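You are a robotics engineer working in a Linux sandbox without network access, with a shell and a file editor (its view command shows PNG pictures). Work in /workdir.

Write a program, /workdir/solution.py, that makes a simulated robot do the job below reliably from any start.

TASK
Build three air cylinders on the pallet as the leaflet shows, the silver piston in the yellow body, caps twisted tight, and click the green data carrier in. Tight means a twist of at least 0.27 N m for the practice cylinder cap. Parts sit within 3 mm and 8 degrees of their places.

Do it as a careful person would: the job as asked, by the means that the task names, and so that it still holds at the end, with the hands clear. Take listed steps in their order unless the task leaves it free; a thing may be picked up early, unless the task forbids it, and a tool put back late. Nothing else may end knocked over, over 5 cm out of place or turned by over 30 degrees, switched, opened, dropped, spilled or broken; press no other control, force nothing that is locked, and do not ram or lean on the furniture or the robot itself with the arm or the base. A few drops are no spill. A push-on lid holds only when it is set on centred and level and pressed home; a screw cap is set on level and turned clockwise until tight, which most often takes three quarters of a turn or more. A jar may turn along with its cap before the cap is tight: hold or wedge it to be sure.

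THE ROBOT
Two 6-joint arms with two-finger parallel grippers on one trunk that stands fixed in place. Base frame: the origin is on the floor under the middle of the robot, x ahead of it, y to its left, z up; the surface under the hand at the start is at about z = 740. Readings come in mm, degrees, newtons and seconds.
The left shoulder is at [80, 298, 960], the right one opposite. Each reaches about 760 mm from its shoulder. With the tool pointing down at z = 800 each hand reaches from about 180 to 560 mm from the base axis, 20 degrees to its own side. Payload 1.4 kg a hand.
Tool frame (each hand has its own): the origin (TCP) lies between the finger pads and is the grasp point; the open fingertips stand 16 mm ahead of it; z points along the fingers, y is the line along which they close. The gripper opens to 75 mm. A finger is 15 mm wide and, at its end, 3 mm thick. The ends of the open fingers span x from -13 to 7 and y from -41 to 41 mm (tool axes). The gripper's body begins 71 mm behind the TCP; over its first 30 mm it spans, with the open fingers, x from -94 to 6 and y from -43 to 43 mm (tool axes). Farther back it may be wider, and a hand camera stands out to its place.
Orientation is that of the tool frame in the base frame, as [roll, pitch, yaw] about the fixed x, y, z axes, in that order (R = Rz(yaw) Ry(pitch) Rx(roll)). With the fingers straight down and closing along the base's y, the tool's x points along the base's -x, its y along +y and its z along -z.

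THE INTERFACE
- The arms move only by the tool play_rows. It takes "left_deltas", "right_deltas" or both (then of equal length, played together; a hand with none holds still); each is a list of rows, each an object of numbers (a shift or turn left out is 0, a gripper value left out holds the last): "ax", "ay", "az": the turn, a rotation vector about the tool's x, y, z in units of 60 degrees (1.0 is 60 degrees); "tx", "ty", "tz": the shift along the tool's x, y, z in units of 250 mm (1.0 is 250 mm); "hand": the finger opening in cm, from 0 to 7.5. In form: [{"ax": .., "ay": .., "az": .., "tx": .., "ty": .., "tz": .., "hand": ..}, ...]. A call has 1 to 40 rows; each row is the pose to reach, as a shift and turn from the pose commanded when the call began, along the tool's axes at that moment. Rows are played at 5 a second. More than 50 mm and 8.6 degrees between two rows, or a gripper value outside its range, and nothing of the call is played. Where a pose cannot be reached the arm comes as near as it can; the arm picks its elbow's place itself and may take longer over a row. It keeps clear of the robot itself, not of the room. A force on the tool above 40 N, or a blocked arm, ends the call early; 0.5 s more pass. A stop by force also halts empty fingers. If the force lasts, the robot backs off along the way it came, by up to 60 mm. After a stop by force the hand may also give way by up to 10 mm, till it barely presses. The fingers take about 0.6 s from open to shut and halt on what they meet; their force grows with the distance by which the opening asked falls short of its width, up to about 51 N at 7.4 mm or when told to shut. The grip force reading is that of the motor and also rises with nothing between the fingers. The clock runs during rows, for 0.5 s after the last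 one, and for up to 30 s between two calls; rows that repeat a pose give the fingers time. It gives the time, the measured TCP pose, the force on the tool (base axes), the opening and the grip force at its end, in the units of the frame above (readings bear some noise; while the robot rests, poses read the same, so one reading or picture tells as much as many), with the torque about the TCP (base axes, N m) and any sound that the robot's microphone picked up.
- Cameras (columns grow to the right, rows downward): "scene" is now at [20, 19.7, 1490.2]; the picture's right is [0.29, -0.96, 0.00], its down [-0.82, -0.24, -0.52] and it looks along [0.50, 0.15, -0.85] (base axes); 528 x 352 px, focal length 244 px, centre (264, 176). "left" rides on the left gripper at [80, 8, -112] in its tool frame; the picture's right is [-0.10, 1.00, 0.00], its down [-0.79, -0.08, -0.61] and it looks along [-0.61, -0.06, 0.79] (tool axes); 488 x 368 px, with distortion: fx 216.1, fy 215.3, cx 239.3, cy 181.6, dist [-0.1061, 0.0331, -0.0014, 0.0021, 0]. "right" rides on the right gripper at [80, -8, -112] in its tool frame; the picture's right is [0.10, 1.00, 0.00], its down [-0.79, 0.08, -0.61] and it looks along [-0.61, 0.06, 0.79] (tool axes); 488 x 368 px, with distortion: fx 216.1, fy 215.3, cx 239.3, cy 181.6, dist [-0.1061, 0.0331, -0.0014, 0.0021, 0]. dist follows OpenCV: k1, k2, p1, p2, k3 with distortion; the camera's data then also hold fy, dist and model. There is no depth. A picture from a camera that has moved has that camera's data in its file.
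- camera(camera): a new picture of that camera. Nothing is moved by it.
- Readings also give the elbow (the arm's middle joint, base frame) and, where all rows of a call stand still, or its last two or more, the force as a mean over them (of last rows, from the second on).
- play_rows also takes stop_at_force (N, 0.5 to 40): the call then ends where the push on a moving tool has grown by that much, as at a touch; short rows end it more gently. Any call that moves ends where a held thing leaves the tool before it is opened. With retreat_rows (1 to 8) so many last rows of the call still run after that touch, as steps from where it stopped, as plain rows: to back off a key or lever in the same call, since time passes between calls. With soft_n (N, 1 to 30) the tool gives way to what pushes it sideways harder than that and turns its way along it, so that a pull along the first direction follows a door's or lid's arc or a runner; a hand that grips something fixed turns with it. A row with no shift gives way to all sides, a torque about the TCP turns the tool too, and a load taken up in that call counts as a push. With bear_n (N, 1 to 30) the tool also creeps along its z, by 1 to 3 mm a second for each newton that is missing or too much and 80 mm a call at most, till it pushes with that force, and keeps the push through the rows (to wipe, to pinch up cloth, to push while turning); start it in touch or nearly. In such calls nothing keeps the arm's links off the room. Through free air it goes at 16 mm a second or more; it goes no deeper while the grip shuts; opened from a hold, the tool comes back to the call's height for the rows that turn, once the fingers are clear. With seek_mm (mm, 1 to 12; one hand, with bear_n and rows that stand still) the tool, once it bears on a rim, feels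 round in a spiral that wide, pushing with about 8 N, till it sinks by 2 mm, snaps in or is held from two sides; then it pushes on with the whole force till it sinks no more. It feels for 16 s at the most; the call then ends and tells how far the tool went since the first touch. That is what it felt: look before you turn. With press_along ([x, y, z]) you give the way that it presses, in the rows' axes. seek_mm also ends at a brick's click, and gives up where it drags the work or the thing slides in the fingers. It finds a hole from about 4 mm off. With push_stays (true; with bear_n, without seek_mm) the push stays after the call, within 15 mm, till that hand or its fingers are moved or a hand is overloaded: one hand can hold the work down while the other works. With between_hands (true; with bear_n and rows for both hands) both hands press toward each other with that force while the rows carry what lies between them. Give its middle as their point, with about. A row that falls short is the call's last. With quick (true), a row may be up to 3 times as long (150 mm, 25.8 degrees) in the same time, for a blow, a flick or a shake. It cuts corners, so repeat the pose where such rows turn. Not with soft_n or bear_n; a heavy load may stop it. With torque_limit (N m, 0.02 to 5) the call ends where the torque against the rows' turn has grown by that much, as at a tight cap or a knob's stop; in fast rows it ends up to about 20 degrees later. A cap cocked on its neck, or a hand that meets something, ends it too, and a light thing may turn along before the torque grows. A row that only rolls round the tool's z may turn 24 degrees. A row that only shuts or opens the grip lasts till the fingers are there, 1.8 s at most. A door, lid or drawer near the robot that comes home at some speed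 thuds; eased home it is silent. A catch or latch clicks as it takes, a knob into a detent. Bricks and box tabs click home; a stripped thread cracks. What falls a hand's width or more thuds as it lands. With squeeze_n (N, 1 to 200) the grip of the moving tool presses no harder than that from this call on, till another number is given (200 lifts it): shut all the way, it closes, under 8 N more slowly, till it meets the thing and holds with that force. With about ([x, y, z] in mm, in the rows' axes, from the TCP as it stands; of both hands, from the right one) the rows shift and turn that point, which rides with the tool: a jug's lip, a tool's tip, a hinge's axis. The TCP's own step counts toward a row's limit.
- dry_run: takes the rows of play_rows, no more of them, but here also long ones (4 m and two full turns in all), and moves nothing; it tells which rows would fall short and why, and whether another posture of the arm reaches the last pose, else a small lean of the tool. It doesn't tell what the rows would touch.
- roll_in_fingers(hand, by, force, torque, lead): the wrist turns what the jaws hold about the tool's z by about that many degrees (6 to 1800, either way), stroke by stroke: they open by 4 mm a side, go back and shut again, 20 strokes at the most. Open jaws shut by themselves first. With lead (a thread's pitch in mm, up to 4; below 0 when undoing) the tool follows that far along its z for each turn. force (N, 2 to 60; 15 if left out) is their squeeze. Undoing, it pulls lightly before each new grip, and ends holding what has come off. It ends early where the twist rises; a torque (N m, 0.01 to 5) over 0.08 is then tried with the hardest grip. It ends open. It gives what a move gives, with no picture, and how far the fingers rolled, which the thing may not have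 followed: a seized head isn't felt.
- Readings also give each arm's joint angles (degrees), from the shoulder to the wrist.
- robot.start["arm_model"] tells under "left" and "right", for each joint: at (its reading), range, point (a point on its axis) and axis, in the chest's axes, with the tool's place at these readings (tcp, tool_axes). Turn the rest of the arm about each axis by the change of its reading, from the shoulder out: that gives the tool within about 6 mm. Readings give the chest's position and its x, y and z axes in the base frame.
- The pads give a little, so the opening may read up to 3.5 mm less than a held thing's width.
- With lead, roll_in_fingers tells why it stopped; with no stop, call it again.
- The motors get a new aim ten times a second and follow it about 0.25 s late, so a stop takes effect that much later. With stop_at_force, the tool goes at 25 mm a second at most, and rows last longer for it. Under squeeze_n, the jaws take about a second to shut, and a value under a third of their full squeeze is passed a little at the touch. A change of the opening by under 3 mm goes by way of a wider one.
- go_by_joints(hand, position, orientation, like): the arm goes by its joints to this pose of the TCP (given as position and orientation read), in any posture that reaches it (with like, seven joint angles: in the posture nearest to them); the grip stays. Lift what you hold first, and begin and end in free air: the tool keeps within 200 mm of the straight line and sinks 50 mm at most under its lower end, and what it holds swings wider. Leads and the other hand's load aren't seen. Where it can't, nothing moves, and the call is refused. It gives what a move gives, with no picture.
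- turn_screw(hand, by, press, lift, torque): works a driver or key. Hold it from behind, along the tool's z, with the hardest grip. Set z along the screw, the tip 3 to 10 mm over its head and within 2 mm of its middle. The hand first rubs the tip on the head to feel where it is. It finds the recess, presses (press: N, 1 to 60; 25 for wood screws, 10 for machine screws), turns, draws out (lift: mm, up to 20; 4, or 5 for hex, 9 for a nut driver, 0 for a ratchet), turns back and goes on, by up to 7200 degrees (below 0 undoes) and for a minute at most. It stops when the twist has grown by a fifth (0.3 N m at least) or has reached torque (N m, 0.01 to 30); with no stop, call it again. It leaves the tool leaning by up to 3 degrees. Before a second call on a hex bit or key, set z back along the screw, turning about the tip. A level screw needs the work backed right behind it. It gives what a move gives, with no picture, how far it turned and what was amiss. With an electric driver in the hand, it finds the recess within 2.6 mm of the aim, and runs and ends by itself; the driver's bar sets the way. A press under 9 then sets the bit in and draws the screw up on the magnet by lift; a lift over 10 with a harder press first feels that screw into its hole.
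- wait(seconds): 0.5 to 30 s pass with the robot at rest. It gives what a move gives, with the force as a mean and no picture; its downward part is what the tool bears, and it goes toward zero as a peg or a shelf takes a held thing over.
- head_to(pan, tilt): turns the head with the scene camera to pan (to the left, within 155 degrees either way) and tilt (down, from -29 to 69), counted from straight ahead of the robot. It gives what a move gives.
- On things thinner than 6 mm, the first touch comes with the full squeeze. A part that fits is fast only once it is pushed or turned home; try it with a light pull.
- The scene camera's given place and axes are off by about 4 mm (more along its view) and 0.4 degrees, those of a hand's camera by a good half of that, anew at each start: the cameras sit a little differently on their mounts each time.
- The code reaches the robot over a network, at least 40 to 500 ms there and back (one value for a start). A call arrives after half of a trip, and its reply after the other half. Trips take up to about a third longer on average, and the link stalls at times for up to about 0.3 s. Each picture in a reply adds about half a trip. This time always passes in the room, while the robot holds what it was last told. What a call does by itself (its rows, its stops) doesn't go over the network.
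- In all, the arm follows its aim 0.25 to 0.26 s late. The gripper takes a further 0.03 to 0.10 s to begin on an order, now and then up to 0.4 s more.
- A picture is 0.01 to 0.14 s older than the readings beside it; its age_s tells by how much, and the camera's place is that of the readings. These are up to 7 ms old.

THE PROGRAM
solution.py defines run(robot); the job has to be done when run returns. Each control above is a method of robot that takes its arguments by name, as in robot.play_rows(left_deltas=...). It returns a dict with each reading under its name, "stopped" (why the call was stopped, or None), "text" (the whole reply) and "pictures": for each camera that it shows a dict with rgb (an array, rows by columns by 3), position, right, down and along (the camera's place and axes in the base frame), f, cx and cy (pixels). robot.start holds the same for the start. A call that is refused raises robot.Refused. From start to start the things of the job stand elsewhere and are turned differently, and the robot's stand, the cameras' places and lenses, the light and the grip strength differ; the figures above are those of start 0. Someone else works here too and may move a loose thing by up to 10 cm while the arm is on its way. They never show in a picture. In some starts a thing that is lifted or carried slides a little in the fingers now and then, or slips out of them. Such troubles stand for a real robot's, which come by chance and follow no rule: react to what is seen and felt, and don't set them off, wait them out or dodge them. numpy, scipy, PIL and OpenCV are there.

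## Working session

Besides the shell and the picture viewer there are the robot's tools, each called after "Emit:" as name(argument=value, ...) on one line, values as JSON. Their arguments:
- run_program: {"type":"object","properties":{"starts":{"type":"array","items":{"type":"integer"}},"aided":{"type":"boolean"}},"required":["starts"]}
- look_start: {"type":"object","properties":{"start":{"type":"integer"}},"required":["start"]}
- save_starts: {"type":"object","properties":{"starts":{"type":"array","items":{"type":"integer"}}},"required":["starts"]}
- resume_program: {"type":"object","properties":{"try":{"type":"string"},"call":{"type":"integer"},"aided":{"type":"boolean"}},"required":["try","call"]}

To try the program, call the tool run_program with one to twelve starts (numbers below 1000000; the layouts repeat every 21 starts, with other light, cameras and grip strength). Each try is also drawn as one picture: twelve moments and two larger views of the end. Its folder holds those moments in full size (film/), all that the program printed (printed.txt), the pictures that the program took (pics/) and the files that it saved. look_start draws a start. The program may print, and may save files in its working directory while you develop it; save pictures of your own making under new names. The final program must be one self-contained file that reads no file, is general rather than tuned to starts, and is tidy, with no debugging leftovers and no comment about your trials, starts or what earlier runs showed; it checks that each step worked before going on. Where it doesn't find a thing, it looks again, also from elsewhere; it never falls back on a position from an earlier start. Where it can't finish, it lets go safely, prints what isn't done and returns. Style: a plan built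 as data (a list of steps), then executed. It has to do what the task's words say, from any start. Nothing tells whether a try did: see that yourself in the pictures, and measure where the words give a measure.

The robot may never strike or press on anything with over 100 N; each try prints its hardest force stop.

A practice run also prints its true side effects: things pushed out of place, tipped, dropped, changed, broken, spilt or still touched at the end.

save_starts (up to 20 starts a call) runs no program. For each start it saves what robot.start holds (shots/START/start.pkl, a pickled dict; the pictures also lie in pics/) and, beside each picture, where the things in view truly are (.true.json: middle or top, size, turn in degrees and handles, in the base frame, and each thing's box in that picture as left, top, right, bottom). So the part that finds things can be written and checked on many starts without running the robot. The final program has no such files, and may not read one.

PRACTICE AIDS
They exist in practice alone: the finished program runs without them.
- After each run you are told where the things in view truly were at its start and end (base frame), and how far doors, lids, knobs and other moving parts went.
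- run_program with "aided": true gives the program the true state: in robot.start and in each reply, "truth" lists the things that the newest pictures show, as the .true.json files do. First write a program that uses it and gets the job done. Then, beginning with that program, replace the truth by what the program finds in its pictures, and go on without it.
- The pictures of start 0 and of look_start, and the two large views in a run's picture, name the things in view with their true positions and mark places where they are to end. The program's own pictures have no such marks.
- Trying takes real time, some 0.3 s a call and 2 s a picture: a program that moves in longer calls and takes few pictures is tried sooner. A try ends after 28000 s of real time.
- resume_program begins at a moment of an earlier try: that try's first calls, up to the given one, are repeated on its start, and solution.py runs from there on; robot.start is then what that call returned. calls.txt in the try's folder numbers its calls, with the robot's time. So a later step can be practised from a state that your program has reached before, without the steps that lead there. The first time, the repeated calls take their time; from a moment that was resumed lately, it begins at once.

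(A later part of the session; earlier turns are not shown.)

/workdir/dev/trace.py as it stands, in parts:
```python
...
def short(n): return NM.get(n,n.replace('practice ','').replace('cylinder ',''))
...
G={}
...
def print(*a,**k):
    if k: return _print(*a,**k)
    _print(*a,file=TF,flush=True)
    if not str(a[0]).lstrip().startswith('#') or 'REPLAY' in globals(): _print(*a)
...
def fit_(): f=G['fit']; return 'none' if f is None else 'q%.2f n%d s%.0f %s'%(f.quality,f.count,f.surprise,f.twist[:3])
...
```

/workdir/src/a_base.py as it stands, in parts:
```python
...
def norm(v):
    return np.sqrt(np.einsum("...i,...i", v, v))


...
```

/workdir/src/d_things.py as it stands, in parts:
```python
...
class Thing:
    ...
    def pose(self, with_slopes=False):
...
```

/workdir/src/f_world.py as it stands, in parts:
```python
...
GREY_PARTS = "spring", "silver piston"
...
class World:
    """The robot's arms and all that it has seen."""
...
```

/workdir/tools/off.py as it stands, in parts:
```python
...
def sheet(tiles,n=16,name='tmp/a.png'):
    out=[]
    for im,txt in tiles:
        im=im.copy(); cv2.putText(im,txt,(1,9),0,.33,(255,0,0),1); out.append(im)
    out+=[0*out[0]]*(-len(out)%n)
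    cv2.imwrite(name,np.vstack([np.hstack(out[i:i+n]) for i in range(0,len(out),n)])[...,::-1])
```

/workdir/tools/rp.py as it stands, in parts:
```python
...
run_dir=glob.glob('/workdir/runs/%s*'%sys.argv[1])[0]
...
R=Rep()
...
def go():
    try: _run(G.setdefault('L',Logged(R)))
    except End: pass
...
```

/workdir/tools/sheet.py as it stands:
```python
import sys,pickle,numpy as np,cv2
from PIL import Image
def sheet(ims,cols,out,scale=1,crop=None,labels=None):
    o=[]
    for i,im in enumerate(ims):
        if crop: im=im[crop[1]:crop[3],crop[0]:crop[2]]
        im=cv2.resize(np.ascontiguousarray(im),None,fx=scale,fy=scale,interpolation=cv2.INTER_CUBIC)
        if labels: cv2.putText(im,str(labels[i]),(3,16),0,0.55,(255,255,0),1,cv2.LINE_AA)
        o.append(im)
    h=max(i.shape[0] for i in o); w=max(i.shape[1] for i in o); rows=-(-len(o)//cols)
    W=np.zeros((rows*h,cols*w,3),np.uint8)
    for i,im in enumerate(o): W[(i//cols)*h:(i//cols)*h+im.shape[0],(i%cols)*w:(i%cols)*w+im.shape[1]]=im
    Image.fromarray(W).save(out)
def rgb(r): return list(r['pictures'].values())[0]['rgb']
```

View /workdir/tmp/p.png

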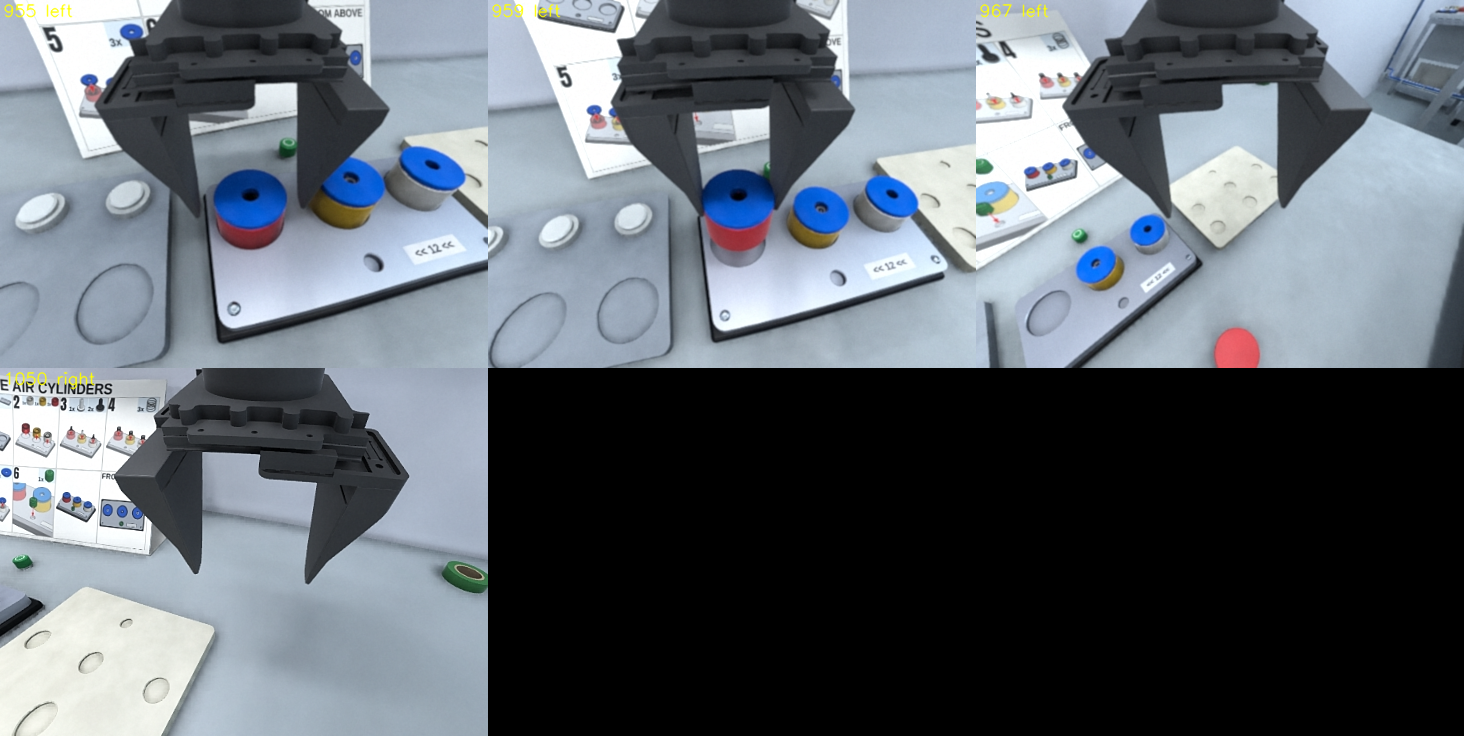

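```bash
cd /workdir; export OPENBLAS_NUM_THREADS=1; for s in 84 85 86 87 88 89 90 91 92 93 94 95; do echo $s $(grep -m1 survey runs/034_start$s/trace.txt | grep -o "('s[ip][^)]*)[^)]*)" | sed "s/silver piston/SIL/;s/[' ]//g" | tr '\n' ' '); done; cat > tmp/h14.py <<'E'
A,B=eval(os.environ['AT'])
ims=[];lab=[]
_sight=World.sight
def sight(w,v,name,pixel,merit,shine,unseen):
    r=_sight(w,v,name,pixel,merit,shine,unseen)
    if name=='spring':
        e,ray=v.pose()[0],v.ray(pixel); p=e+ray*(752-e[2])/ray[2]
        T=[t for t in G['L'].truth if short(t['name']) in GREY_PARTS]; t=min(T,key=lambda t:norm(t['centre']-p),default=None)
        tn=short(t['name'])[:6] if t and norm(t['centre']-p)<20 else '-'
        if R.i>=A:
            print(R.i,'at',p[:2].round(),'d%.0f'%norm(p-e),'true',tn,'merit %.1f shine %.1f'%(merit,shine),'->',r and (r.name,round(r.shine,1),round(r.sightings,1)),fit_(),file=sys.stderr)
            x,y=np.int32(pixel)+30; im=np.pad(v.rgb,((30,30),(30,30),(0,0)))[y-24:y+24,x-24:x+24][::-1,::-1]
            ims.append(cv2.resize(im,None,fx=3,fy=3,interpolation=cv2.INTER_CUBIC)); lab.append('%d %s %.1f'%(R.i,tn[:3],shine))
    return r
World.sight=sight
R.stop=B
import io,contextlib
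with contextlib.redirect_stdout(io.StringIO()): go()
sheet(ims[:50],10,'t%s.png'%run_dir[-2:],labels=lab)
E
AT=0,470 python tools/rp.py 034_start84 tmp/h14.py 2>&1 | cut -c1-130
```

```text
84 (spring,(583,201),3.6) (spring,(360,-32),3.4) (SIL,(377,210),2.6) (SIL,(607,12),1.7)
85 (spring,(423,-181),4.9) (spring,(427,-236),4.0) (SIL,(471,-172),3.4) (spring,(498,-316),3.0)
86 (spring,(621,-65),5.0) (spring,(580,-127),4.1) (spring,(424,-283),4.0) (spring,(655,-337),1.7) (SIL,(671,-333),0.7) (spring,(580,230),0.3,LYING)
87 (spring,(391,69),4.9) (spring,(515,-305),3.2) (spring,(369,-16),2.8) (SIL,(633,-162),2.7)
88 (spring,(566,-241),4.3) (SIL,(430,-223),3.7) (SIL,(379,174),2.6) (spring,(611,-166),2.5,LYING)
89 (spring,(598,9),4.8) (spring,(604,-133),3.7) (spring,(442,-321),2.5) (spring,(581,-223),0.4,LYING) (spring,(667,640),0.2,LYING) (SIL,(637,758),0.1)
90 (spring,(438,-252),4.5) (spring,(427,-296),4.0) (SIL,(590,-295),2.6) (SIL,(423,-97),2.1)
91 (SIL,(516,70),5.2) (spring,(380,-106),5.1,LYING) (spring,(613,198),5.0) (spring,(420,-41),4.6) (SIL,(784,-522),0.1)
92 (spring,(516,-346),4.9) (spring,(562,-333),4.3) (spring,(619,21),3.7) (SIL,(365,-65),3.6) (spring,(677,637),0.2,LYING)
93 (spring,(620,-197),3.6) (spring,(585,-285),3.3) (SIL,(384,-35),2.7) (SIL,(640,-159),1.4)
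94 (spring,(525,-229),5.0) (spring,(361,-51),3.8) (SIL,(400,-95),3.5) (spring,(367,-187),2.5)
95 (SIL,(507,-196),5.1) (spring,(410,-14),3.7) (spring,(416,-190),3.7) (spring,(595,135),3.3)
11 at [376. 214.] d401 true spring merit 1.8 shine 1.6 -> ('silver piston', 0.6, 0.2) q0.49 n58 s1 [6.2 1.3 0.3]
16 at [374. 214.] d332 true spring merit 1.9 shine 0.0 -> ('silver piston', 0.6, 0.8) q0.58 n57 s2 [8.4 0.8 0.5]
21 at [573. 200.] d369 true spring merit 2.0 shine -0.5 -> ('spring', -0.2, 0.4) q0.53 n36 s0 [-0.5 -1.8 -0.8]
21 at [374. 213.] d292 true spring merit 1.8 shine 1.0 -> ('silver piston', 1.3, 1.5) q0.61 n54 s0 [-0.5  2.8  1.4]
21 at [362. -29.] d398 true spring merit 1.8 shine 0.1 -> ('silver piston', 0.0, 0.4) q0.63 n57 s1 [5.8 0.5 0.4]
26 at [372. 213.] d307 true spring merit 2.1 shine 0.3 -> ('silver piston', 1.5, 2.2) q0.60 n57 s1 [5.6 1.  0.4]
26 at [568. 194.] d397 true spring merit 1.6 shine -0.2 -> ('spring', -0.3, 0.8) q0.66 n40 s6 [12.   4.8  1.8]
26 at [411. 373.] d389 true - merit 1.1 shine -5.5 -> None q0.44 n23 s1 [-0.2  4.   1.9]
31 at [573. 197.] d305 true spring merit 2.0 shine -1.5 -> ('spring', -1.3, 2.0) q0.78 n22 s4 [8.8 2.5 3.8]
31 at [596.  18.] d301 true silver merit 1.7 shine 0.4 -> ('silver piston', 0.3, 0.5) q0.56 n38 s10 [ 4.6  8.2 12. ]
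31 at [366. -36.] d241 true spring merit 1.4 shine 0.4 -> ('silver piston', 0.4, 1.0) q0.52 n45 s0 [ 2.3 -1.1 -1.3]
36 at [599.  26.] d325 true - merit 1.9 shine 0.9 -> ('silver piston', 0.8, 1.2) q0.70 n58 s13 [-10.2   8.6  11.7]
36 at [579. 201.] d246 true spring merit 1.9 shine -2.0 -> ('spring', -2.8, 2.7) q0.51 n40 s2 [6.7 1.3 2. ]
41 at [578. 208.] d306 true spring merit 1.7 shine -1.8 -> ('spring', -3.8, 3.6) q0.76 n40 s2 [-4.8  2.8  2.4]
46 at [654. 739.] d399 true - merit 2.1 shine -1.5 -> None q0.44 n40 s9 [19.4 -2.4 -3.8]
46 at [683. 739.] d419 true - merit 1.9 shine -1.2 -> None q0.34 n40 s3 [11.6  1.4 -0.4]
53 at [ 477. -232.] d417 true - merit 1.3 shine 2.3 -> ('silver piston', 0.5, 0.2) q0.58 n58 s5 [-36.3  15.1  12.2]
53 at [ 439. -231.] d403 true - merit 1.2 shine 0.2 -> ('silver piston', 0.1, 0.2) q0.61 n57 s9 [-31.6  49.1  14.2]
53 at [ 430. -202.] d418 true - merit 1.0 shine -1.8 -> ('spring', -0.5, 0.1) q0.51 n40 s15 [-26.2  55.4  61.8]
58 at [360. -45.] d427 true spring merit 1.7 shine -2.3 -> ('spring', -0.1, 1.5) q0.80 n26 s3 [ 7.9  0.3 -0.5]
63 at [360. -37.] d354 true spring merit 1.9 shine -1.4 -> ('spring', -0.8, 2.5) q0.82 n40 s0 [2.8 0.7 0. ]
68 at [358. -33.] d311 true spring merit 2.1 shine -0.9 -> ('spring', -1.3, 3.4) q0.70 n40 s0 [-0.9  0.7  0.2]
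73 at [591.   4.] d301 true silver merit 1.7 shine -0.1 -> ('spring', -0.0, 0.4) q0.52 n40 s13 [-2.4 10.1 14.9]
73 at [374. 212.] d358 true spring merit 1.6 shine -1.8 -> ('silver piston', 0.8, 2.6) q0.60 n57 s0 [-2.   1.2  2. ]
78 at [602.  -1.] d340 true silver merit 1.3 shine -0.8 -> ('silver piston', 0.4, 1.7) q0.71 n57 s11 [12.2  6.2  7.9]
95 at [662. 724.] d370 true - merit 2.0 shine 0.6 -> None q0.33 n58 s6 [0.3 9.  3.5]
95 at [723. 739.] d411 true - merit 2.0 shine 0.9 -> None q0.31 n57 s0 [-1.7  1.4 -0.1]
95 at [690. 722.] d381 true - merit 1.6 shine 2.7 -> None q0.28 n57 s4 [12.1  3.   1.9]
215 at [375. 212.] d245 true spring merit 1.7 shine 0.6 -> ('silver piston', 1.4, 3.5) q0.61 n57 s5 [ 8.9 -1.2 -0.8]
271 at [362. -31.] d199 true spring merit 2.1 shine -1.7 -> ('spring', -3.6, 5.3) q0.63 n40 s0 [ 0.3 -0.   0.1]
271 at [589.  21.] d311 true - merit 1.2 shine -0.1 -> ('silver piston', 0.3, 2.0) q0.52 n24 s16 [ 6.2 10.7  9.8]
345 at [370. 215.] d200 true spring merit 1.9 shine -2.0 -> ('spring', -0.9, 5.5) q0.68 n40 s0 [0.4 0.8 0.6]
345 at [357. -17.] d330 true - merit 1.5 shine -3.1 -> ('spring', -4.5, 5.9) q0.76 n40 s7 [-7.9  5.   4.2]
353 at [576. 176.] d290 true spring merit 1.7 shine -2.3 -> ('spring', -1.1, 0.8) q0.68 n24 s8 [3.9 2.7 9.9]
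353 at [597.   1.] d163 true silver merit 1.6 shine 0.3 -> ('silver piston', 0.9, 4.3) q0.41 n43 s9 [7.6 2.6 8.6]
353 at [626.  28.] d195 true - merit 1.1 shine 3.1 -> None q0.29 n43 s9 [11.6  0.8  1. ]
359 at [594.   7.] d301 true silver merit 2.0 shine 0.7 -> ('silver piston', 1.4, 5.2) q0.72 n55 s16 [-5.2  8.9 12.5]
359 at [374. 210.] d354 true spring merit 1.8 shine -2.0 -> ('spring', -1.6, 6.3) q0.77 n40 s0 [0.8 0.1 0.1]
366 at [594.  17.] d300 true silver merit 1.8 shine 1.1 -> ('silver piston', 2.1, 6.0) q0.70 n57 s15 [ 5.9  8.1 12.3]
373 at [602.   0.] d338 true silver merit 1.3 shine -0.5 -> ('silver piston', 1.8, 6.4) q0.70 n57 s13 [10.   6.5  8.7]
378 at [360. -34.] d309 true spring merit 2.2 shine -0.8 -> ('spring', -5.0, 7.0) q0.73 n40 s0 [-0.2  1.4  0.6]
385 at [599.  25.] d323 true - merit 2.0 shine 1.0 -> ('silver piston', 2.4, 7.2) q0.69 n58 s17 [-9.5  8.1 11.1]
385 at [579. 201.] d246 true spring merit 1.7 shine -2.4 -> ('spring', -2.6, 1.8) q0.62 n40 s0 [-0.1  0.8  1.2]
392 at [362. -37.] d354 true spring merit 1.8 shine -2.1 -> ('spring', -5.7, 7.8) q0.78 n40 s1 [2.8 0.7 0.3]
399 at [371. 212.] d305 true spring merit 2.0 shine 0.1 -> ('spring', -1.5, 7.0) q0.61 n40 s1 [2.7 1.4 0.6]
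399 at [568. 194.] d395 true spring merit 1.8 shine -0.4 -> ('spring', -2.7, 2.3) q0.73 n40 s8 [10.5  3.4  1.2]
404 at [374. 213.] d291 true spring merit 1.9 shine 0.8 -> ('spring', -1.0, 7.7) q0.58 n28 s0 [ 0.  -0.9 -0.4]
404 at [573. 201.] d367 true spring merit 1.9 shine -0.5 -> ('spring', -3.0, 2.8) q0.65 n27 s5 [7.1 4.4 1.9]
404 at [362. -23.] d396 true spring merit 1.6 shine -0.5 -> ('spring', -5.9, 8.2) q0.67 n40 s1 [-3.3  1.2  0.6]
416 at [ 778. -520.] d409 true - merit 1.2 shine 0.8 -> None q0.45 n57 s2 [-0.8  4.8  2.8]
423 at [372. 214.] d329 true spring merit 1.9 shine 0.3 -> ('spring', -0.8, 8.5) q0.68 n40 s1 [3.9 1.4 0.6]
428 at [578. 209.] d306 true spring merit 1.8 shine -1.8 -> ('spring', -3.9, 3.5) q0.63 n40 s2 [-5.4  2.2  2.1]
442 at [373. 214.] d399 true spring merit 1.8 shine 1.2 -> ('spring', -0.4, 9.0) q0.70 n40 s2 [4.7 2.  1. ]
456 at [657. 739.] d401 true - merit 2.0 shine -1.6 -> None q0.38 n40 s11 [-5.7  9.5  8.8]
456 at [692. 739.] d425 true - merit 1.9 shine -1.5 -> None q0.36 n40 s18 [12.7 -9.  -8.4]
461 at [370. 214.] d199 true spring merit 2.0 shine -1.7 -> ('silver piston', 96.7, 10.4) q0.57 n58 s2 [2.4 4.1 3.7]
461 at [357. -19.] d327 true spring merit 1.7 shine -2.5 -> ('spring', -6.8, 9.0) q0.79 n40 s6 [-7.1  4.9  4.1]
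```

View /workdir/tmp/t84.png

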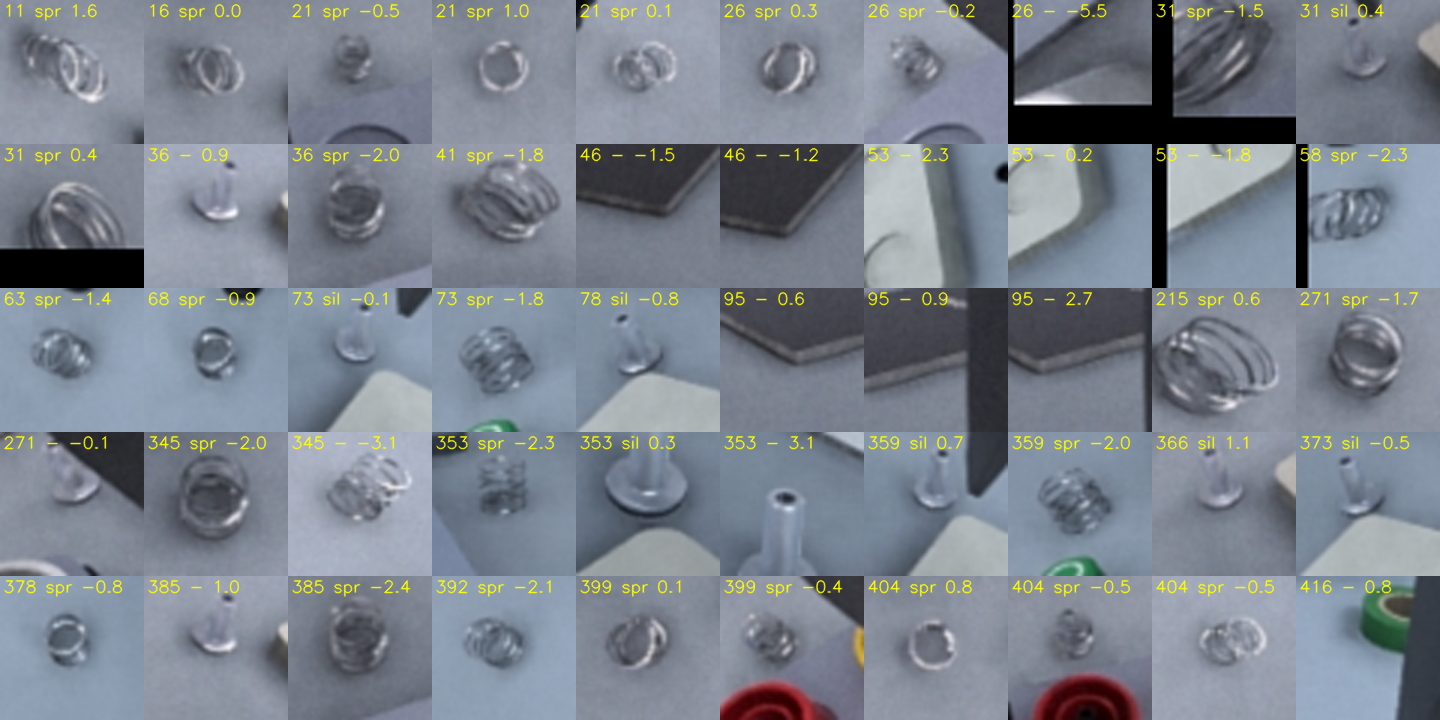

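```bash
cd /workdir; export OPENBLAS_NUM_THREADS=1; for s in 89 90 93; do grep -A3 "drop_in silver piston yellow cpu" runs/034_start$s/trace.txt | grep -v "NOT tr" | cut -c1-150| head -0; sed -n '/drop_in silver piston yellow cpu/,/drop_in black piston white/p' runs/034_start$s/trace.txt | grep -v "NOT tracked [bcrywh]" | grep -v "sink\|bore\|pinch" | cut -c1-170 | head -12; echo; done; python - <<'E'
import pickle
L=pickle.load(open('/workdir/runs/034_start84/log.pkl','rb')); print(L[353][2]['truth'][:2])
E
python -c "import torch" ; python -c "import sklearn"
```

```text
#337 drop_in silver piston yellow cpu 77
  #344 NOT tracked silver piston  q0.54 n47 s0 [0.8 1.1 1.7] true [601.0, -212.0] z[740.0, 768.0] tilt 0 yaw -19.0 est-true [-11.1  -0.4  -0.5]
  #365 NOT tracked spring  none true [614.0, -134.0] z[740.0, 760.0] tilt 0 yaw -55.0 est-true [-9.8  0.1  0. ]
  #442 NOT tracked spring  none true [614.0, -134.0] z[740.0, 760.0] tilt 0 yaw -55.0 est-true [-9.7  1.9  0. ]
  #442 take silver piston [594.9   6.5 753.5] r yaw+30 tilt35 c2.2 ASIDE lean 0
  #466 NOT tracked silver piston  none no truth
drop_in silver piston yellow - the fingers shut to 19 mm, which is not the part's width
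#481 drop_in silver piston yellow cpu 101
  #560 NOT tracked spring  none true [614.0, -134.0] z[740.0, 760.0] tilt 0 yaw -55.0 est-true [-9.8  0.2  0. ]
  #570 NOT tracked silver piston  q0.43 n57 s1 [ 0.8 -2.6 -3.3] true [601.0, -212.0] z[740.0, 768.0] tilt 0 yaw -19.0 est-true [ 3.2 78.2 -0.5]
  #611 NOT tracked spring  none true [614.0, -134.0] z[740.0, 760.0] tilt 0 yaw -55.0 est-true [-10.3   1.1   0. ]
  #669 NOT tracked silver piston  q0.45 n58 s1 [-0.7 -2.2 -3. ] true [601.0, -212.0] z[740.0, 768.0] tilt 0 yaw -19.0 est-true [ 3.3 79.4 -0.5]

#291 drop_in silver piston yellow cpu 56
  #296 take silver piston [427.7 -97.2 747.8] r yaw+30 tilt10 c3.3 ASIDE lean 105
drop_in silver piston yellow - the fingers shut to 19 mm, which is not the part's width
#313 drop_in silver piston yellow cpu 60
  #318 take silver piston [ 591.7 -294.6  753.5] r yaw+1 tilt20 c-1.3 lean 0
  #331   held [ 5.7  0.  31.2] w 8.2 q0.92 n137 s0 [0.  0.3 0.1] true [593.0, -291.0] z[800.0, 828.0] tilt 1 yaw -66.0 est-true [-3.9 -3.3  0.2]
  #338 carry_to right yaw 40 tilt 19
#372 drop_in black piston white cpu 66

#290 drop_in silver piston yellow cpu 67
  #298 take silver piston [386.9 -35.5 753.5] l yaw-46 tilt10 c-4.7 lean 0
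drop_in silver piston yellow - the fingers shut to 19 mm, which is not the part's width
#318 drop_in silver piston yellow cpu 70
  #353 take silver piston [ 637.2 -160.5  753.5] r yaw+44 tilt40 c3.2 ASIDE lean 0
  #374   held [11.6  0.1 26.5] w 8.5 q0.89 n72 s1 [-0.2 -0.1  0.2] true [629.0, -157.0] z[802.0, 830.0] tilt 1 yaw -5.0 est-true [ 7.9 -3.9 -0.8]
  #388 set aside silver piston [302.2 -62.7 753.5]
  #391 NOT tracked spring  none true [378.0, -34.0] z[740.0, 760.0] tilt 0 yaw -34.0 est-true [ 8.7 -3.2  0. ]
  #391 take silver piston [301.6 -60.6 753.5] r yaw+60 tilt10 c-29.0 lean 0
  #407   held [ 3.8 -0.  32.1] w 8.3 q0.91 n122 s0 [-0.1  0.   0.4] true [292.0, -60.0] z[807.0, 835.0] tilt 1 yaw 26.0 est-true [ 8.8 -2.2  0.1]
  #413 carry_to right yaw 46 tilt 9
#484 drop_in black piston white cpu 89

[{'name': 'practice pallet', 'centre': [490.0, 135.0, 754.0], 'size': [220.0, 120.0, 28.0], 'yaw': -90.0, 'tilt': 0, 'foot_top_z': [740.0, 768.0]}, {'name': 'red practice cylinder body', 'centre': [503.0, 209.0, 777.0], 'size': [48.0, 48.0, 30.0], 'yaw': -105.0, 'tilt': 0, 'foot_top_z': [762.0, 792.0]}]Traceback (most recent call last):
  File "<string>", line 1, in <module>
    import torch
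ModuleNotFoundError: No module named 'torch'
Traceback (most recent call last):
  File "<string>", line 1, in <module>
    import sklearn
ModuleNotFoundError: No module named 'sklearn'
```

```bash
cd /workdir; ls; wc -l src/*; cat src/a_base.py src/b_arm.py
```

```text
dev
pics
runs
shots
solution.py
src
src_032
start0
tmp
tools
   129 src/a_base.py
   305 src/b_arm.py
   230 src/c_view.py
   275 src/d_things.py
   150 src/e_find.py
   254 src/f_world.py
   153 src/g_ways.py
   375 src/h_skills.py
   260 src/i_job.py
  2131 total
"""Builds three air cylinders on the pallet and clicks the data carrier in.

Lengths are in mm and angles in radians unless a name says otherwise. One Gaussian belief holds
the errors of both arms and of the cameras together with the pose of every thing; each picture
sharpens it by fitting the things' edges. The job itself is the list PLAN at the end of the file.
"""
from contextlib import suppress
from dataclasses import dataclass, field, replace

import cv2
import numpy as np
from scipy.spatial.transform import Rotation

DEG = np.pi / 180
UP = np.array([0.0, 0.0, 1.0])
TABLE = 740.0


class Trouble(Exception):
    """A step did not work out."""


# ---------------------------------------------------------------- geometry

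def rot(vector):
    return Rotation.from_rotvec(vector).as_matrix()


def turn_of(matrix):
    return Rotation.from_matrix(matrix).as_rotvec()


def norm(v):
    return np.sqrt(np.einsum("...i,...i", v, v))


def unit(v):
    v = np.asarray(v, float)
    return v / (norm(v)[..., None] + 1e-12)


def wrap(angle):
    return (angle + np.pi) % (2 * np.pi) - np.pi


def lean_of(axis):
    """The angle between an axis and the vertical."""
    return np.arccos(np.clip(axis[2], -1, 1))


def stands(axes):
    return lean_of(axes[:, 2]) < 40 * DEG


def turn_between(a, b):
    """The shortest rotation that takes direction a to direction b."""
    cross = np.cross(a, b)
    return rot(unit(cross) * np.arctan2(norm(cross), a @ b))


def tool_axes(yaw, tilt):
    """Fingers down and closing across the heading yaw; tilt swings their tips along it."""
    return rot(UP * yaw) @ rot([0, -tilt, 0]) @ np.diag([-1.0, 1.0, -1.0])


def carried(twists, arm):
    """Twists (6 x n: shift, turn) taken about a point that lies arm away."""
    return np.vstack([twists[:3] + np.cross(twists[3:].T, arm).T, twists[3:]])


def turned(axes, twists):
    return np.vstack([axes @ twists[:3], axes @ twists[3:]])


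class Belief:
    """A Gaussian over named blocks of unknowns."""

    def __init__(self):
        self.mean, self.cov, self.place = np.zeros(0), np.zeros((0, 0)), {}

    def __getitem__(self, key):
        return self.mean[self.place[key]]

    def put(self, key, mean, sigma):
        """Starts a block afresh; sigma is a list of deviations or a covariance."""
        if key not in self.place:
            self.place[key] = slice(len(self.mean), len(self.mean) + len(mean))
            self.mean, self.cov = np.pad(self.mean, (0, len(mean))), np.pad(self.cov, (0, len(mean)))
        self.fade(key, 0.0, sigma)
        self.mean[self.place[key]] = mean

    def fade(self, key, keep, sigma):
        """Lets a block forget: keep is the share of it that stays."""
        at = self.place[key]
        self.mean[at] *= keep
        self.cov[at] *= keep
        self.cov[:, at] *= keep
        self.loosen(key, sigma, 1 - keep ** 2)

    def loosen(self, key, sigma, share=1.0):
        at, sigma = self.place[key], np.asarray(sigma, float)
        self.cov[at, at] += share * (sigma if sigma.ndim == 2 else np.diag(sigma ** 2))

    def derive(self, key, mean, slopes):
        """Makes a block a linear function of what is believed now."""
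        at, cross = self.place[key], slopes @ self.cov
        own = cross @ slopes.T
        self.cov[at], self.cov[:, at] = cross, cross.T
        self.cov[at, at] = own
        self.mean[at] = mean

    def slopes(self, parts):
        """One matrix over all unknowns from the matrices of single blocks."""
        matrix = np.zeros((len(next(iter(parts.values()))), len(self.mean)))
        for key, part in parts.items():
            matrix[:, self.place[key]] += part
        return matrix

    def spread(self, slopes):
        return slopes @ self.cov @ slopes.T

    def learn(self, slopes, miss, noise):
        """Takes in that slopes @ (truth - mean) was measured as miss, with covariance noise."""
        gain = self.cov @ slopes.T @ np.linalg.inv(self.spread(slopes) + noise)
        self.mean += gain @ miss
        self.cov -= gain @ slopes @ self.cov
        self.cov = (self.cov + self.cov.T) / 2


# ---------------------------------------------------------------- the arms

JOINTS = [0, 1, 3, 4, 5, 6]
TIP = np.array([0.0, 0.0, 17.0])
MIDDLE = np.array([0, 40, 80, 60, 90, 0]) * DEG
FRICTION = np.array([[0.40, 1.55, 0.60, 1.15, 1.0, 0.85], [0.40, 1.85, 1.20, 1.15, 1.0, 0.85]]) * DEG
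STIFFNESS = np.array([80, 80, 80, 10, 10, 10]) * 1000.0
PLAY = 0.12 * DEG
# The elbow is kept bent by this much: nearer to straight, small moves of the tool take large ones of the joints.
BENT = 31 * DEG
FINE, RUN_UP = [1, 3, 4], np.array([0, 0.8, 0, 1.5, 1.5, 0]) * DEG
WIND_UP = np.array([4, 12, 6, 4, 4, 6])
# How the true joint angles differ from their readings: offset, scale, sag and wind-up.
JOINT_ERROR = np.array([[0, 0, 0, 0, 0, 0], [0, 0, 0, 0, 0, 0], [0, 0, 0, 0.4, 0.2, 0],
                        [-0.14, -0.04, -0.02, -0.03, -0.11, -0.06]])
JOINT_DOUBT = np.array([[1.5, 1.2, 1.5, 1.8, 1.8, 2.0], [1.4, 1.2, 0.8, 0.7, 0.6, 0.3], [0, 0.1, 0.1, 0.4, 0.3, 0],
                        [0.03] * 6])
# Errors of the build: the mounting's shift and lean, link lengths, skew of the axes.
BUILD_DOUBT = np.r_[6, 6, 3, 0.9 * DEG, 0.9 * DEG, [2.5] * 3, [1.5] * 3, [0.2 * DEG] * 10]
WOBBLE = np.r_[np.array([0.05, 0.06, 0.08, 0.08, 0.08, 0.08]) * DEG, 0.6, 0.6, 0.6]
MOUNT_DOUBT = np.r_[2.3, 2.0, 2.3, [0.25 * DEG] * 3]


class Arm:
    """One arm: its kinematics, what is believed of its errors, and moves that allow for friction."""

    def __init__(self, robot, belief, name):
        self.robot, self.belief, self.name = robot, belief, name
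        self.side = 1 if name == "left" else -1
        model, chest = robot.start["arm_model"][name], np.array(robot.start["chest position"])
        self.zero = np.array(model["at"])[JOINTS] * DEG
        self.limits = np.array(model["range"])[JOINTS] * DEG
        self.points, self.axes = np.array(model["point"])[JOINTS] + chest, unit(np.array(model["axis"])[JOINTS])
        self.tool = np.array(model["tcp"]) + chest, rot(turn_of(np.array(model["tool_axes"]).T))
        belief.put((name, "joints"), JOINT_ERROR.ravel(), JOINT_DOUBT.ravel())
        for key, doubt in (("build", BUILD_DOUBT), ("wobble", WOBBLE), ("mount", MOUNT_DOUBT)):
            belief.put((name, key), 0 * doubt, doubt)
        self.q, self.slack, self.lag = self.zero, np.zeros(6), FRICTION.copy()
        self.overrun, self.reading, self.partner = np.full(6, 0.12 * DEG), None, None
        self.take(robot.start)
        self.aim, self.held, self.adrift, self.parked = self.q, None, False, False
        place, axes = self.chain(self.q)[:2]
        eye, sight = camera_pose(robot.start["pictures"][name])
        self.mount = axes.T @ (eye - place), axes.T @ sight

    # -- kinematics

    def chain(self, q):
        """The tool's place and axes, and each joint's point and axis, at joint angles q."""
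        turns = rot(self.axes * (q - self.zero)[:, None])
        axes, shift, points, directions = np.eye(3), np.zeros(3), [], []
        for point, axis, turn in zip(self.points, self.axes, turns):
            points.append(axes @ point + shift)
            directions.append(axes @ axis)
            axes, shift = axes @ turn, shift + axes @ (point - turn @ point)
        return axes @ self.tool[0] + shift, axes @ self.tool[1], np.array(points), np.array(directions)

    def jacobian(self, q):
        place, axes, points, directions = self.chain(q)
        return place, axes, np.vstack([np.cross(directions, place - points).T, directions.T])

    def solve(self, place, axes, seed=None, bent=BENT):
        """Joint angles for a pose of the model's tool, and whether they reach it."""
        q = self.facing(place) if seed is None else seed
        weight = np.r_[1, 1, 1, 200, 200, 200]
        for _ in range(14):
            at, now, slopes = self.jacobian(q)
            miss, slopes = np.r_[place - at, turn_of(axes @ now.T)] * weight, slopes * weight[:, None]
            if norm(miss) < 0.02:
                break
            matrix, pull = slopes.T @ slopes + 9 * np.eye(6), slopes.T @ miss
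            if q[2] + np.linalg.solve(matrix, pull)[2] < bent:
                matrix[2], pull[2] = np.eye(6)[2], bent - q[2]
            step = np.linalg.solve(matrix, pull)
            q = np.clip(q + step * min(1, 0.4 / abs(step).max()), *self.limits.T)
        return q, norm(miss) < 0.5

    def heading(self, place):
        """The direction from the shoulder to a place."""
        return np.arctan2(*(place[:2] - self.points[0, :2])[::-1])

    def strain(self, q):
        """How awkward readings are: the elbow nearly straight, or shoulder and wrist moving the fingertips alike.
        It is endless near the ends of the joints' ranges."""
        _, axes, slopes = self.jacobian(q)
        freedom = abs(np.linalg.det(unit(carried(slopes, axes @ TIP)[:3, FINE].T)))
        if q[2] < BENT + 3 * DEG or freedom < 0.25 or (abs(q[:, None] - self.limits) < 5 * DEG).any():
            return np.inf
        return max(62 * DEG - q[2], 0) / (8 * DEG) + 8 * max(0.65 - freedom, 0)

    def facing(self, place):
        return MIDDLE + np.r_[self.heading(place) * self.axes[0, 2], np.zeros(5)]

    def true_pose(self, q=None, with_slopes=False):
        """Where the tool is believed truly to be at readings q, and how that hangs on the belief."""
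        here = q is None
        q = self.q if here else q
        place, _, points, directions = self.chain(q)
        masses = [1.2, 0.9, 0.4, 0.4, 0.8]
        centres = [points[1:3].mean(0), points[2:4].mean(0), points[3], points[4], 0.6 * points[5] + 0.4 * place]
        borne = np.array([[1, 1, 1, 1, 1]] * 2 + [[0, 1, 1, 1, 1], [0, 0, 0, 1, 1]] + [[0, 0, 0, 0, 1]] * 2) * masses
        weight = (np.cross(borne @ centres - borne.sum(1)[:, None] * points, -9.81e-3 * UP) * directions).sum(1)
        causes = np.array([np.ones(6), q - MIDDLE, weight, here * np.clip((self.aim - q) / DEG, -WIND_UP, WIND_UP)]) * DEG
        wobble, joints = self.belief[self.name, "wobble"], self.belief[self.name, "joints"].reshape(4, 6)
        error = (causes * joints).sum(0) + wobble[:6]
        error[0] -= PLAY * self.slack[0]
        place, axes, points, directions = self.chain(q + error)
        shifts = np.vstack([np.eye(3), unit(np.diff(points, axis=0)[1:4]), directions[4],
                            np.cross(directions[4], directions[3]), np.cross(directions[4], directions[5])])
        across = unit(np.cross(directions[1:], np.diff(points, axis=0)))
        skews = np.vstack([np.eye(3)[:2], across, np.cross(across, directions[1:])])
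        pivots = np.vstack([points[[0, 0]], points[1:], points[1:]])
        shifts, skews = np.hstack([shifts, 0 * shifts]), np.hstack([np.cross(skews, place - pivots), skews])
        build = np.vstack([shifts[:3], skews[:2], shifts[3:], skews[2:]]).T
        twist = build @ self.belief[self.name, "build"]
        pose = place + twist[:3] + wobble[6:], rot(twist[3:]) @ axes
        if not with_slopes:
            return pose
        moves = np.vstack([np.cross(directions, place - points).T, directions.T])
        return pose + (self.belief.slopes({(self.name, "joints"): np.hstack([moves * cause for cause in causes]),
                                           (self.name, "build"): build,
                                           (self.name, "wobble"): np.hstack([moves, np.eye(6, 3)])}),)

    def joints_for(self, place, axes, seed=None):
        """The readings at which the tool truly has this pose, and whether the arm reaches it."""
        q = self.solve(place, axes, seed)[0] if seed is None else seed
        for _ in range(3):
            (true_place, true_axes), (model_place, model_axes) = self.true_pose(q), self.chain(q)[:2]
            q, reached = self.solve(place - true_place + model_place, axes @ true_axes.T @ model_axes, q)
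        return q, reached

    def doubt(self, share):
        """Takes back a share of what was learnt about the arm's errors."""
        self.belief.loosen((self.name, "joints"), JOINT_DOUBT.ravel(), share)
        self.belief.loosen((self.name, "build"), BUILD_DOUBT, share)

    # -- readings

    def moved_to(self, q):
        step = q - self.q
        self.slack = np.clip(self.slack + step / PLAY, -1, 1)
        self.belief.fade((self.name, "wobble"), np.exp(-np.sqrt(norm(step) / 2)), WOBBLE)
        self.q = q

    def take(self, reply):
        reading = [list(reply[self.name + key]) for key in ("_position", "_orientation", "_joint angles")]
        if reading != self.reading:
            axes = Rotation.from_euler("xyz", reading[1], degrees=True).as_matrix()
            self.moved_to(self.solve(np.array(reading[0]), axes, np.array(reading[2])[JOINTS] * DEG, 0)[0])
        self.reading, self.width = reading, reply[self.name + "_gripper_width"]
        self.moment = np.array(reply[self.name + "_moment"])

    def call(self, control, **arguments):
        try:
            reply = getattr(self.robot, control)(**arguments)
        except self.robot.Refused as refusal:
            raise Trouble(f"the {self.name} arm refuses: {refusal}") from refusal
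        self.take(reply)
        self.partner.take(reply)
        return reply

    def picture(self):
        """A picture from the hand's camera, once the arm has come to rest and has been read."""
        self.call("wait", seconds=0.5)
        return self.robot.camera(camera=self.name)["pictures"][self.name]

    # -- moving

    def rows(self, aims):
        """The commanded joint angles aims with their poses, filled in so that no step is too long."""
        poses = [self.chain(self.aim)[:2] + (self.aim,)]
        for aim in aims:
            count, longest = 0, 1.0
            while longest >= 1:
                count = int(count * longest) + 1
                steps = [self.chain(q)[:2] + (q,) for q in np.linspace(poses[-1][2], aim, count + 1)]
                longest = max(max(norm(b[0] - a[0]) / 48, norm(turn_of(b[1] @ a[1].T)) / (8.3 * DEG), abs(b[2] - a[2])[2] / (6 * DEG))
                              for a, b in zip(steps, steps[1:]))
            poses += steps[1:]
        return poses[1:]

    def play(self, aims, opening=None, **options):
        """Commands a series of joint angles."""
        poses = self.rows([np.clip(aim, *self.limits.T) for aim in aims])
        self.parked = False
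        for first in range(0, len(poses), 40):
            origin, frame = self.chain(self.aim)[:2]
            rows = [dict(zip(("tx", "ty", "tz", "ax", "ay", "az"),
                             np.r_[frame.T @ (place - origin) / 250, turn_of(frame.T @ axes) / (60 * DEG)].tolist()))
                    for place, axes, _ in poses[first:first + 40]]
            if opening is not None:
                rows = [dict(row, hand=float(opening) / 10) for row in rows]
            reply = self.call("play_rows", **{self.name + "_deltas": rows}, **options)
            self.aim = poses[first:first + 40][-1][2]
            if reply["stopped"]:
                self.aim, self.adrift = self.q, True
                raise Trouble(f"the {self.name} arm {reply['stopped']}")
        return reply

    def pulling(self, direction):
        """How far the command must lead each joint to move it in the given direction, or to rest it."""
        return (self.lag[0] - self.lag[1]) / 2 + direction * self.lag.mean(0)

    def follow(self, path, opening=None, load=None, extra=0.0, **options):
        """Moves through a series of readings, leading each joint by its friction (and by extra) and pressing
        with load, a force and a torque. Moves through free air teach the friction."""
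        turning, way, aims = self.q, np.zeros(6), []
        for last, q in zip([self.q] + path, path):
            before, way = way, np.where(abs(q - last) > 1e-5, np.sign(q - last), way)
            turning = np.where(way == before, turning, last)
            bearing = 0 if load is None else load @ self.jacobian(q)[2] / STIFFNESS
            aims.append(q + self.pulling(way) + way * extra + bearing)
        reply = self.play(aims + aims[-1:], opening, **options)
        if load is None:
            moved = way * (self.q - turning) > 0.1 * DEG
            for row, sign in enumerate((1, -1)):
                seen = np.clip(sign * (self.aim - self.q), FRICTION[row] * 0.3, FRICTION[row] * 1.7 + 0.2 * DEG)
                self.lag[row] += 0.25 * (moved & (way == sign)) * (seen - self.lag[row])
        return reply

    def line(self, place, axes, step=30.0):
        """Readings along the straight way from the tool's true pose to another."""
        origin, frame = self.true_pose(self.q)
        turn = turn_of(axes @ frame.T)
        count = int(max(norm(place - origin) / step, norm(turn) / (6 * DEG))) + 1
        path = [self.q]
        for share in np.arange(1, count + 1) / count:
            path.append(self.joints_for(origin + (place - origin) * share, rot(turn * share) @ frame, path[-1])[0])
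        return path[1:]

    def go(self, place, axes, opening=None, step=30.0):
        return self.follow(self.line(place, axes, step), opening)

    def swing(self, goal, opening=None):
        """Goes to readings by the joints, but does not let the tool sag on the way. Small errors in the
        command add up from call to call, so it is then given anew."""
        heights, path = (self.chain(self.q)[0][2], self.chain(goal)[0][2]), []
        for share in np.linspace(0, 1, int(abs(goal - self.q).max() / (15 * DEG)) + 2)[1:-1]:
            q = self.q + (goal - self.q) * share
            place, axes = self.chain(q)[:2]
            path.append(self.solve(np.r_[place[:2], max(place[2], np.interp(share, (0, 1), heights))], axes, q)[0])
        self.follow(path + [goal], opening)
        with suppress(Trouble):
            self.jump(self.aim)

    def shift(self, by, step=10.0):
        place, axes = self.true_pose(self.q)
        return self.go(place + by, axes, step=step)

    def slopes_at(self, point):
        """How a point of the tool shifts with each joint."""
        _, axes, slopes = self.jacobian(self.q)
        return carried(slopes, axes @ point)[:3]

    def at(self, point):
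        place, axes = self.true_pose(self.q)
        return place + axes @ point

    def seek(self, force):
        """Bears straight down and feels round for a hole. Returns what was heard."""
        reply = self.call("play_rows", **{self.name + "_deltas": [{"tx": 0}] * 3}, bear_n=force, seek_mm=4,
                          press_along=(-self.true_pose()[1][2]).tolist())
        self.aim, self.adrift = self.q, True
        return str(reply.get("heard"))

    def dip(self, point):
        """The step of the shoulder alone that lowers a point of the tool by 1 mm, and the point's shift."""
        slope = self.slopes_at(point)[:, 1]
        return -np.eye(6)[1] / slope[2], -slope / slope[2]

    def sink(self, point, depth, pace=3.0, **options):
        """Lowers a point of the tool by a short way, slowly, along the shoulder's arc."""
        step, count = self.dip(point)[0] * depth, int(abs(depth) / pace) + 1
        return self.follow([self.q + step * share for share in np.arange(1, count + 1) / count], **options)

    def nudge(self, step, way):
        """Moves joints by small steps. They stick and slip, so each takes a run-up and arrives going its way."""
        goal, way = self.q + step, way * (step != 0)
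        rest, lead = goal + self.pulling(0), way * FRICTION.mean(0)
        self.play([rest - lead - way * RUN_UP] + [rest + lead - way * self.overrun] * 2)
        self.overrun = np.clip(self.overrun + 0.4 * way * (self.q - goal), -0.6 * DEG, 0.8 * DEG)

    def trim(self, point, target, above=0.0, across=0.5, height=1.5):
        """Brings a point of the tool to where sinking by above takes it to a target close by, with the shoulder
        and the wrist. Returns how far it would then miss the target sideways."""
        for attempt in range(13):
            slopes, step = self.slopes_at(point), -above * self.dip(point)[0]
            step[FINE] += np.linalg.solve(slopes[:, FINE], target - self.at(point))
            misses = abs(step) * norm(slopes.T)
            off = misses > np.where(np.arange(6) == 1, height, across) * (1 + attempt / 12)
            if attempt == 12 or not off.any():
                return norm(misses[3:])
            self.nudge(step * off, np.where(slopes[2] > 40, -1, 1))

    def jump(self, q):
        """Goes by the joints, which also makes the command known."""
        place, axes = self.chain(q)[:2]
        angles = Rotation.from_matrix(axes).as_euler("xyz", degrees=True)
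        self.call("go_by_joints", hand=self.name, position=place.tolist(), orientation=angles.tolist(),
                  like=np.insert(q / DEG, 2, 0).tolist())
        self.aim, self.adrift = q, False

    def grip(self, opening, squeeze=200):
        """Sets the fingers and gives them time."""
        return self.play([self.aim] * 2, opening, squeeze_n=squeeze)
```

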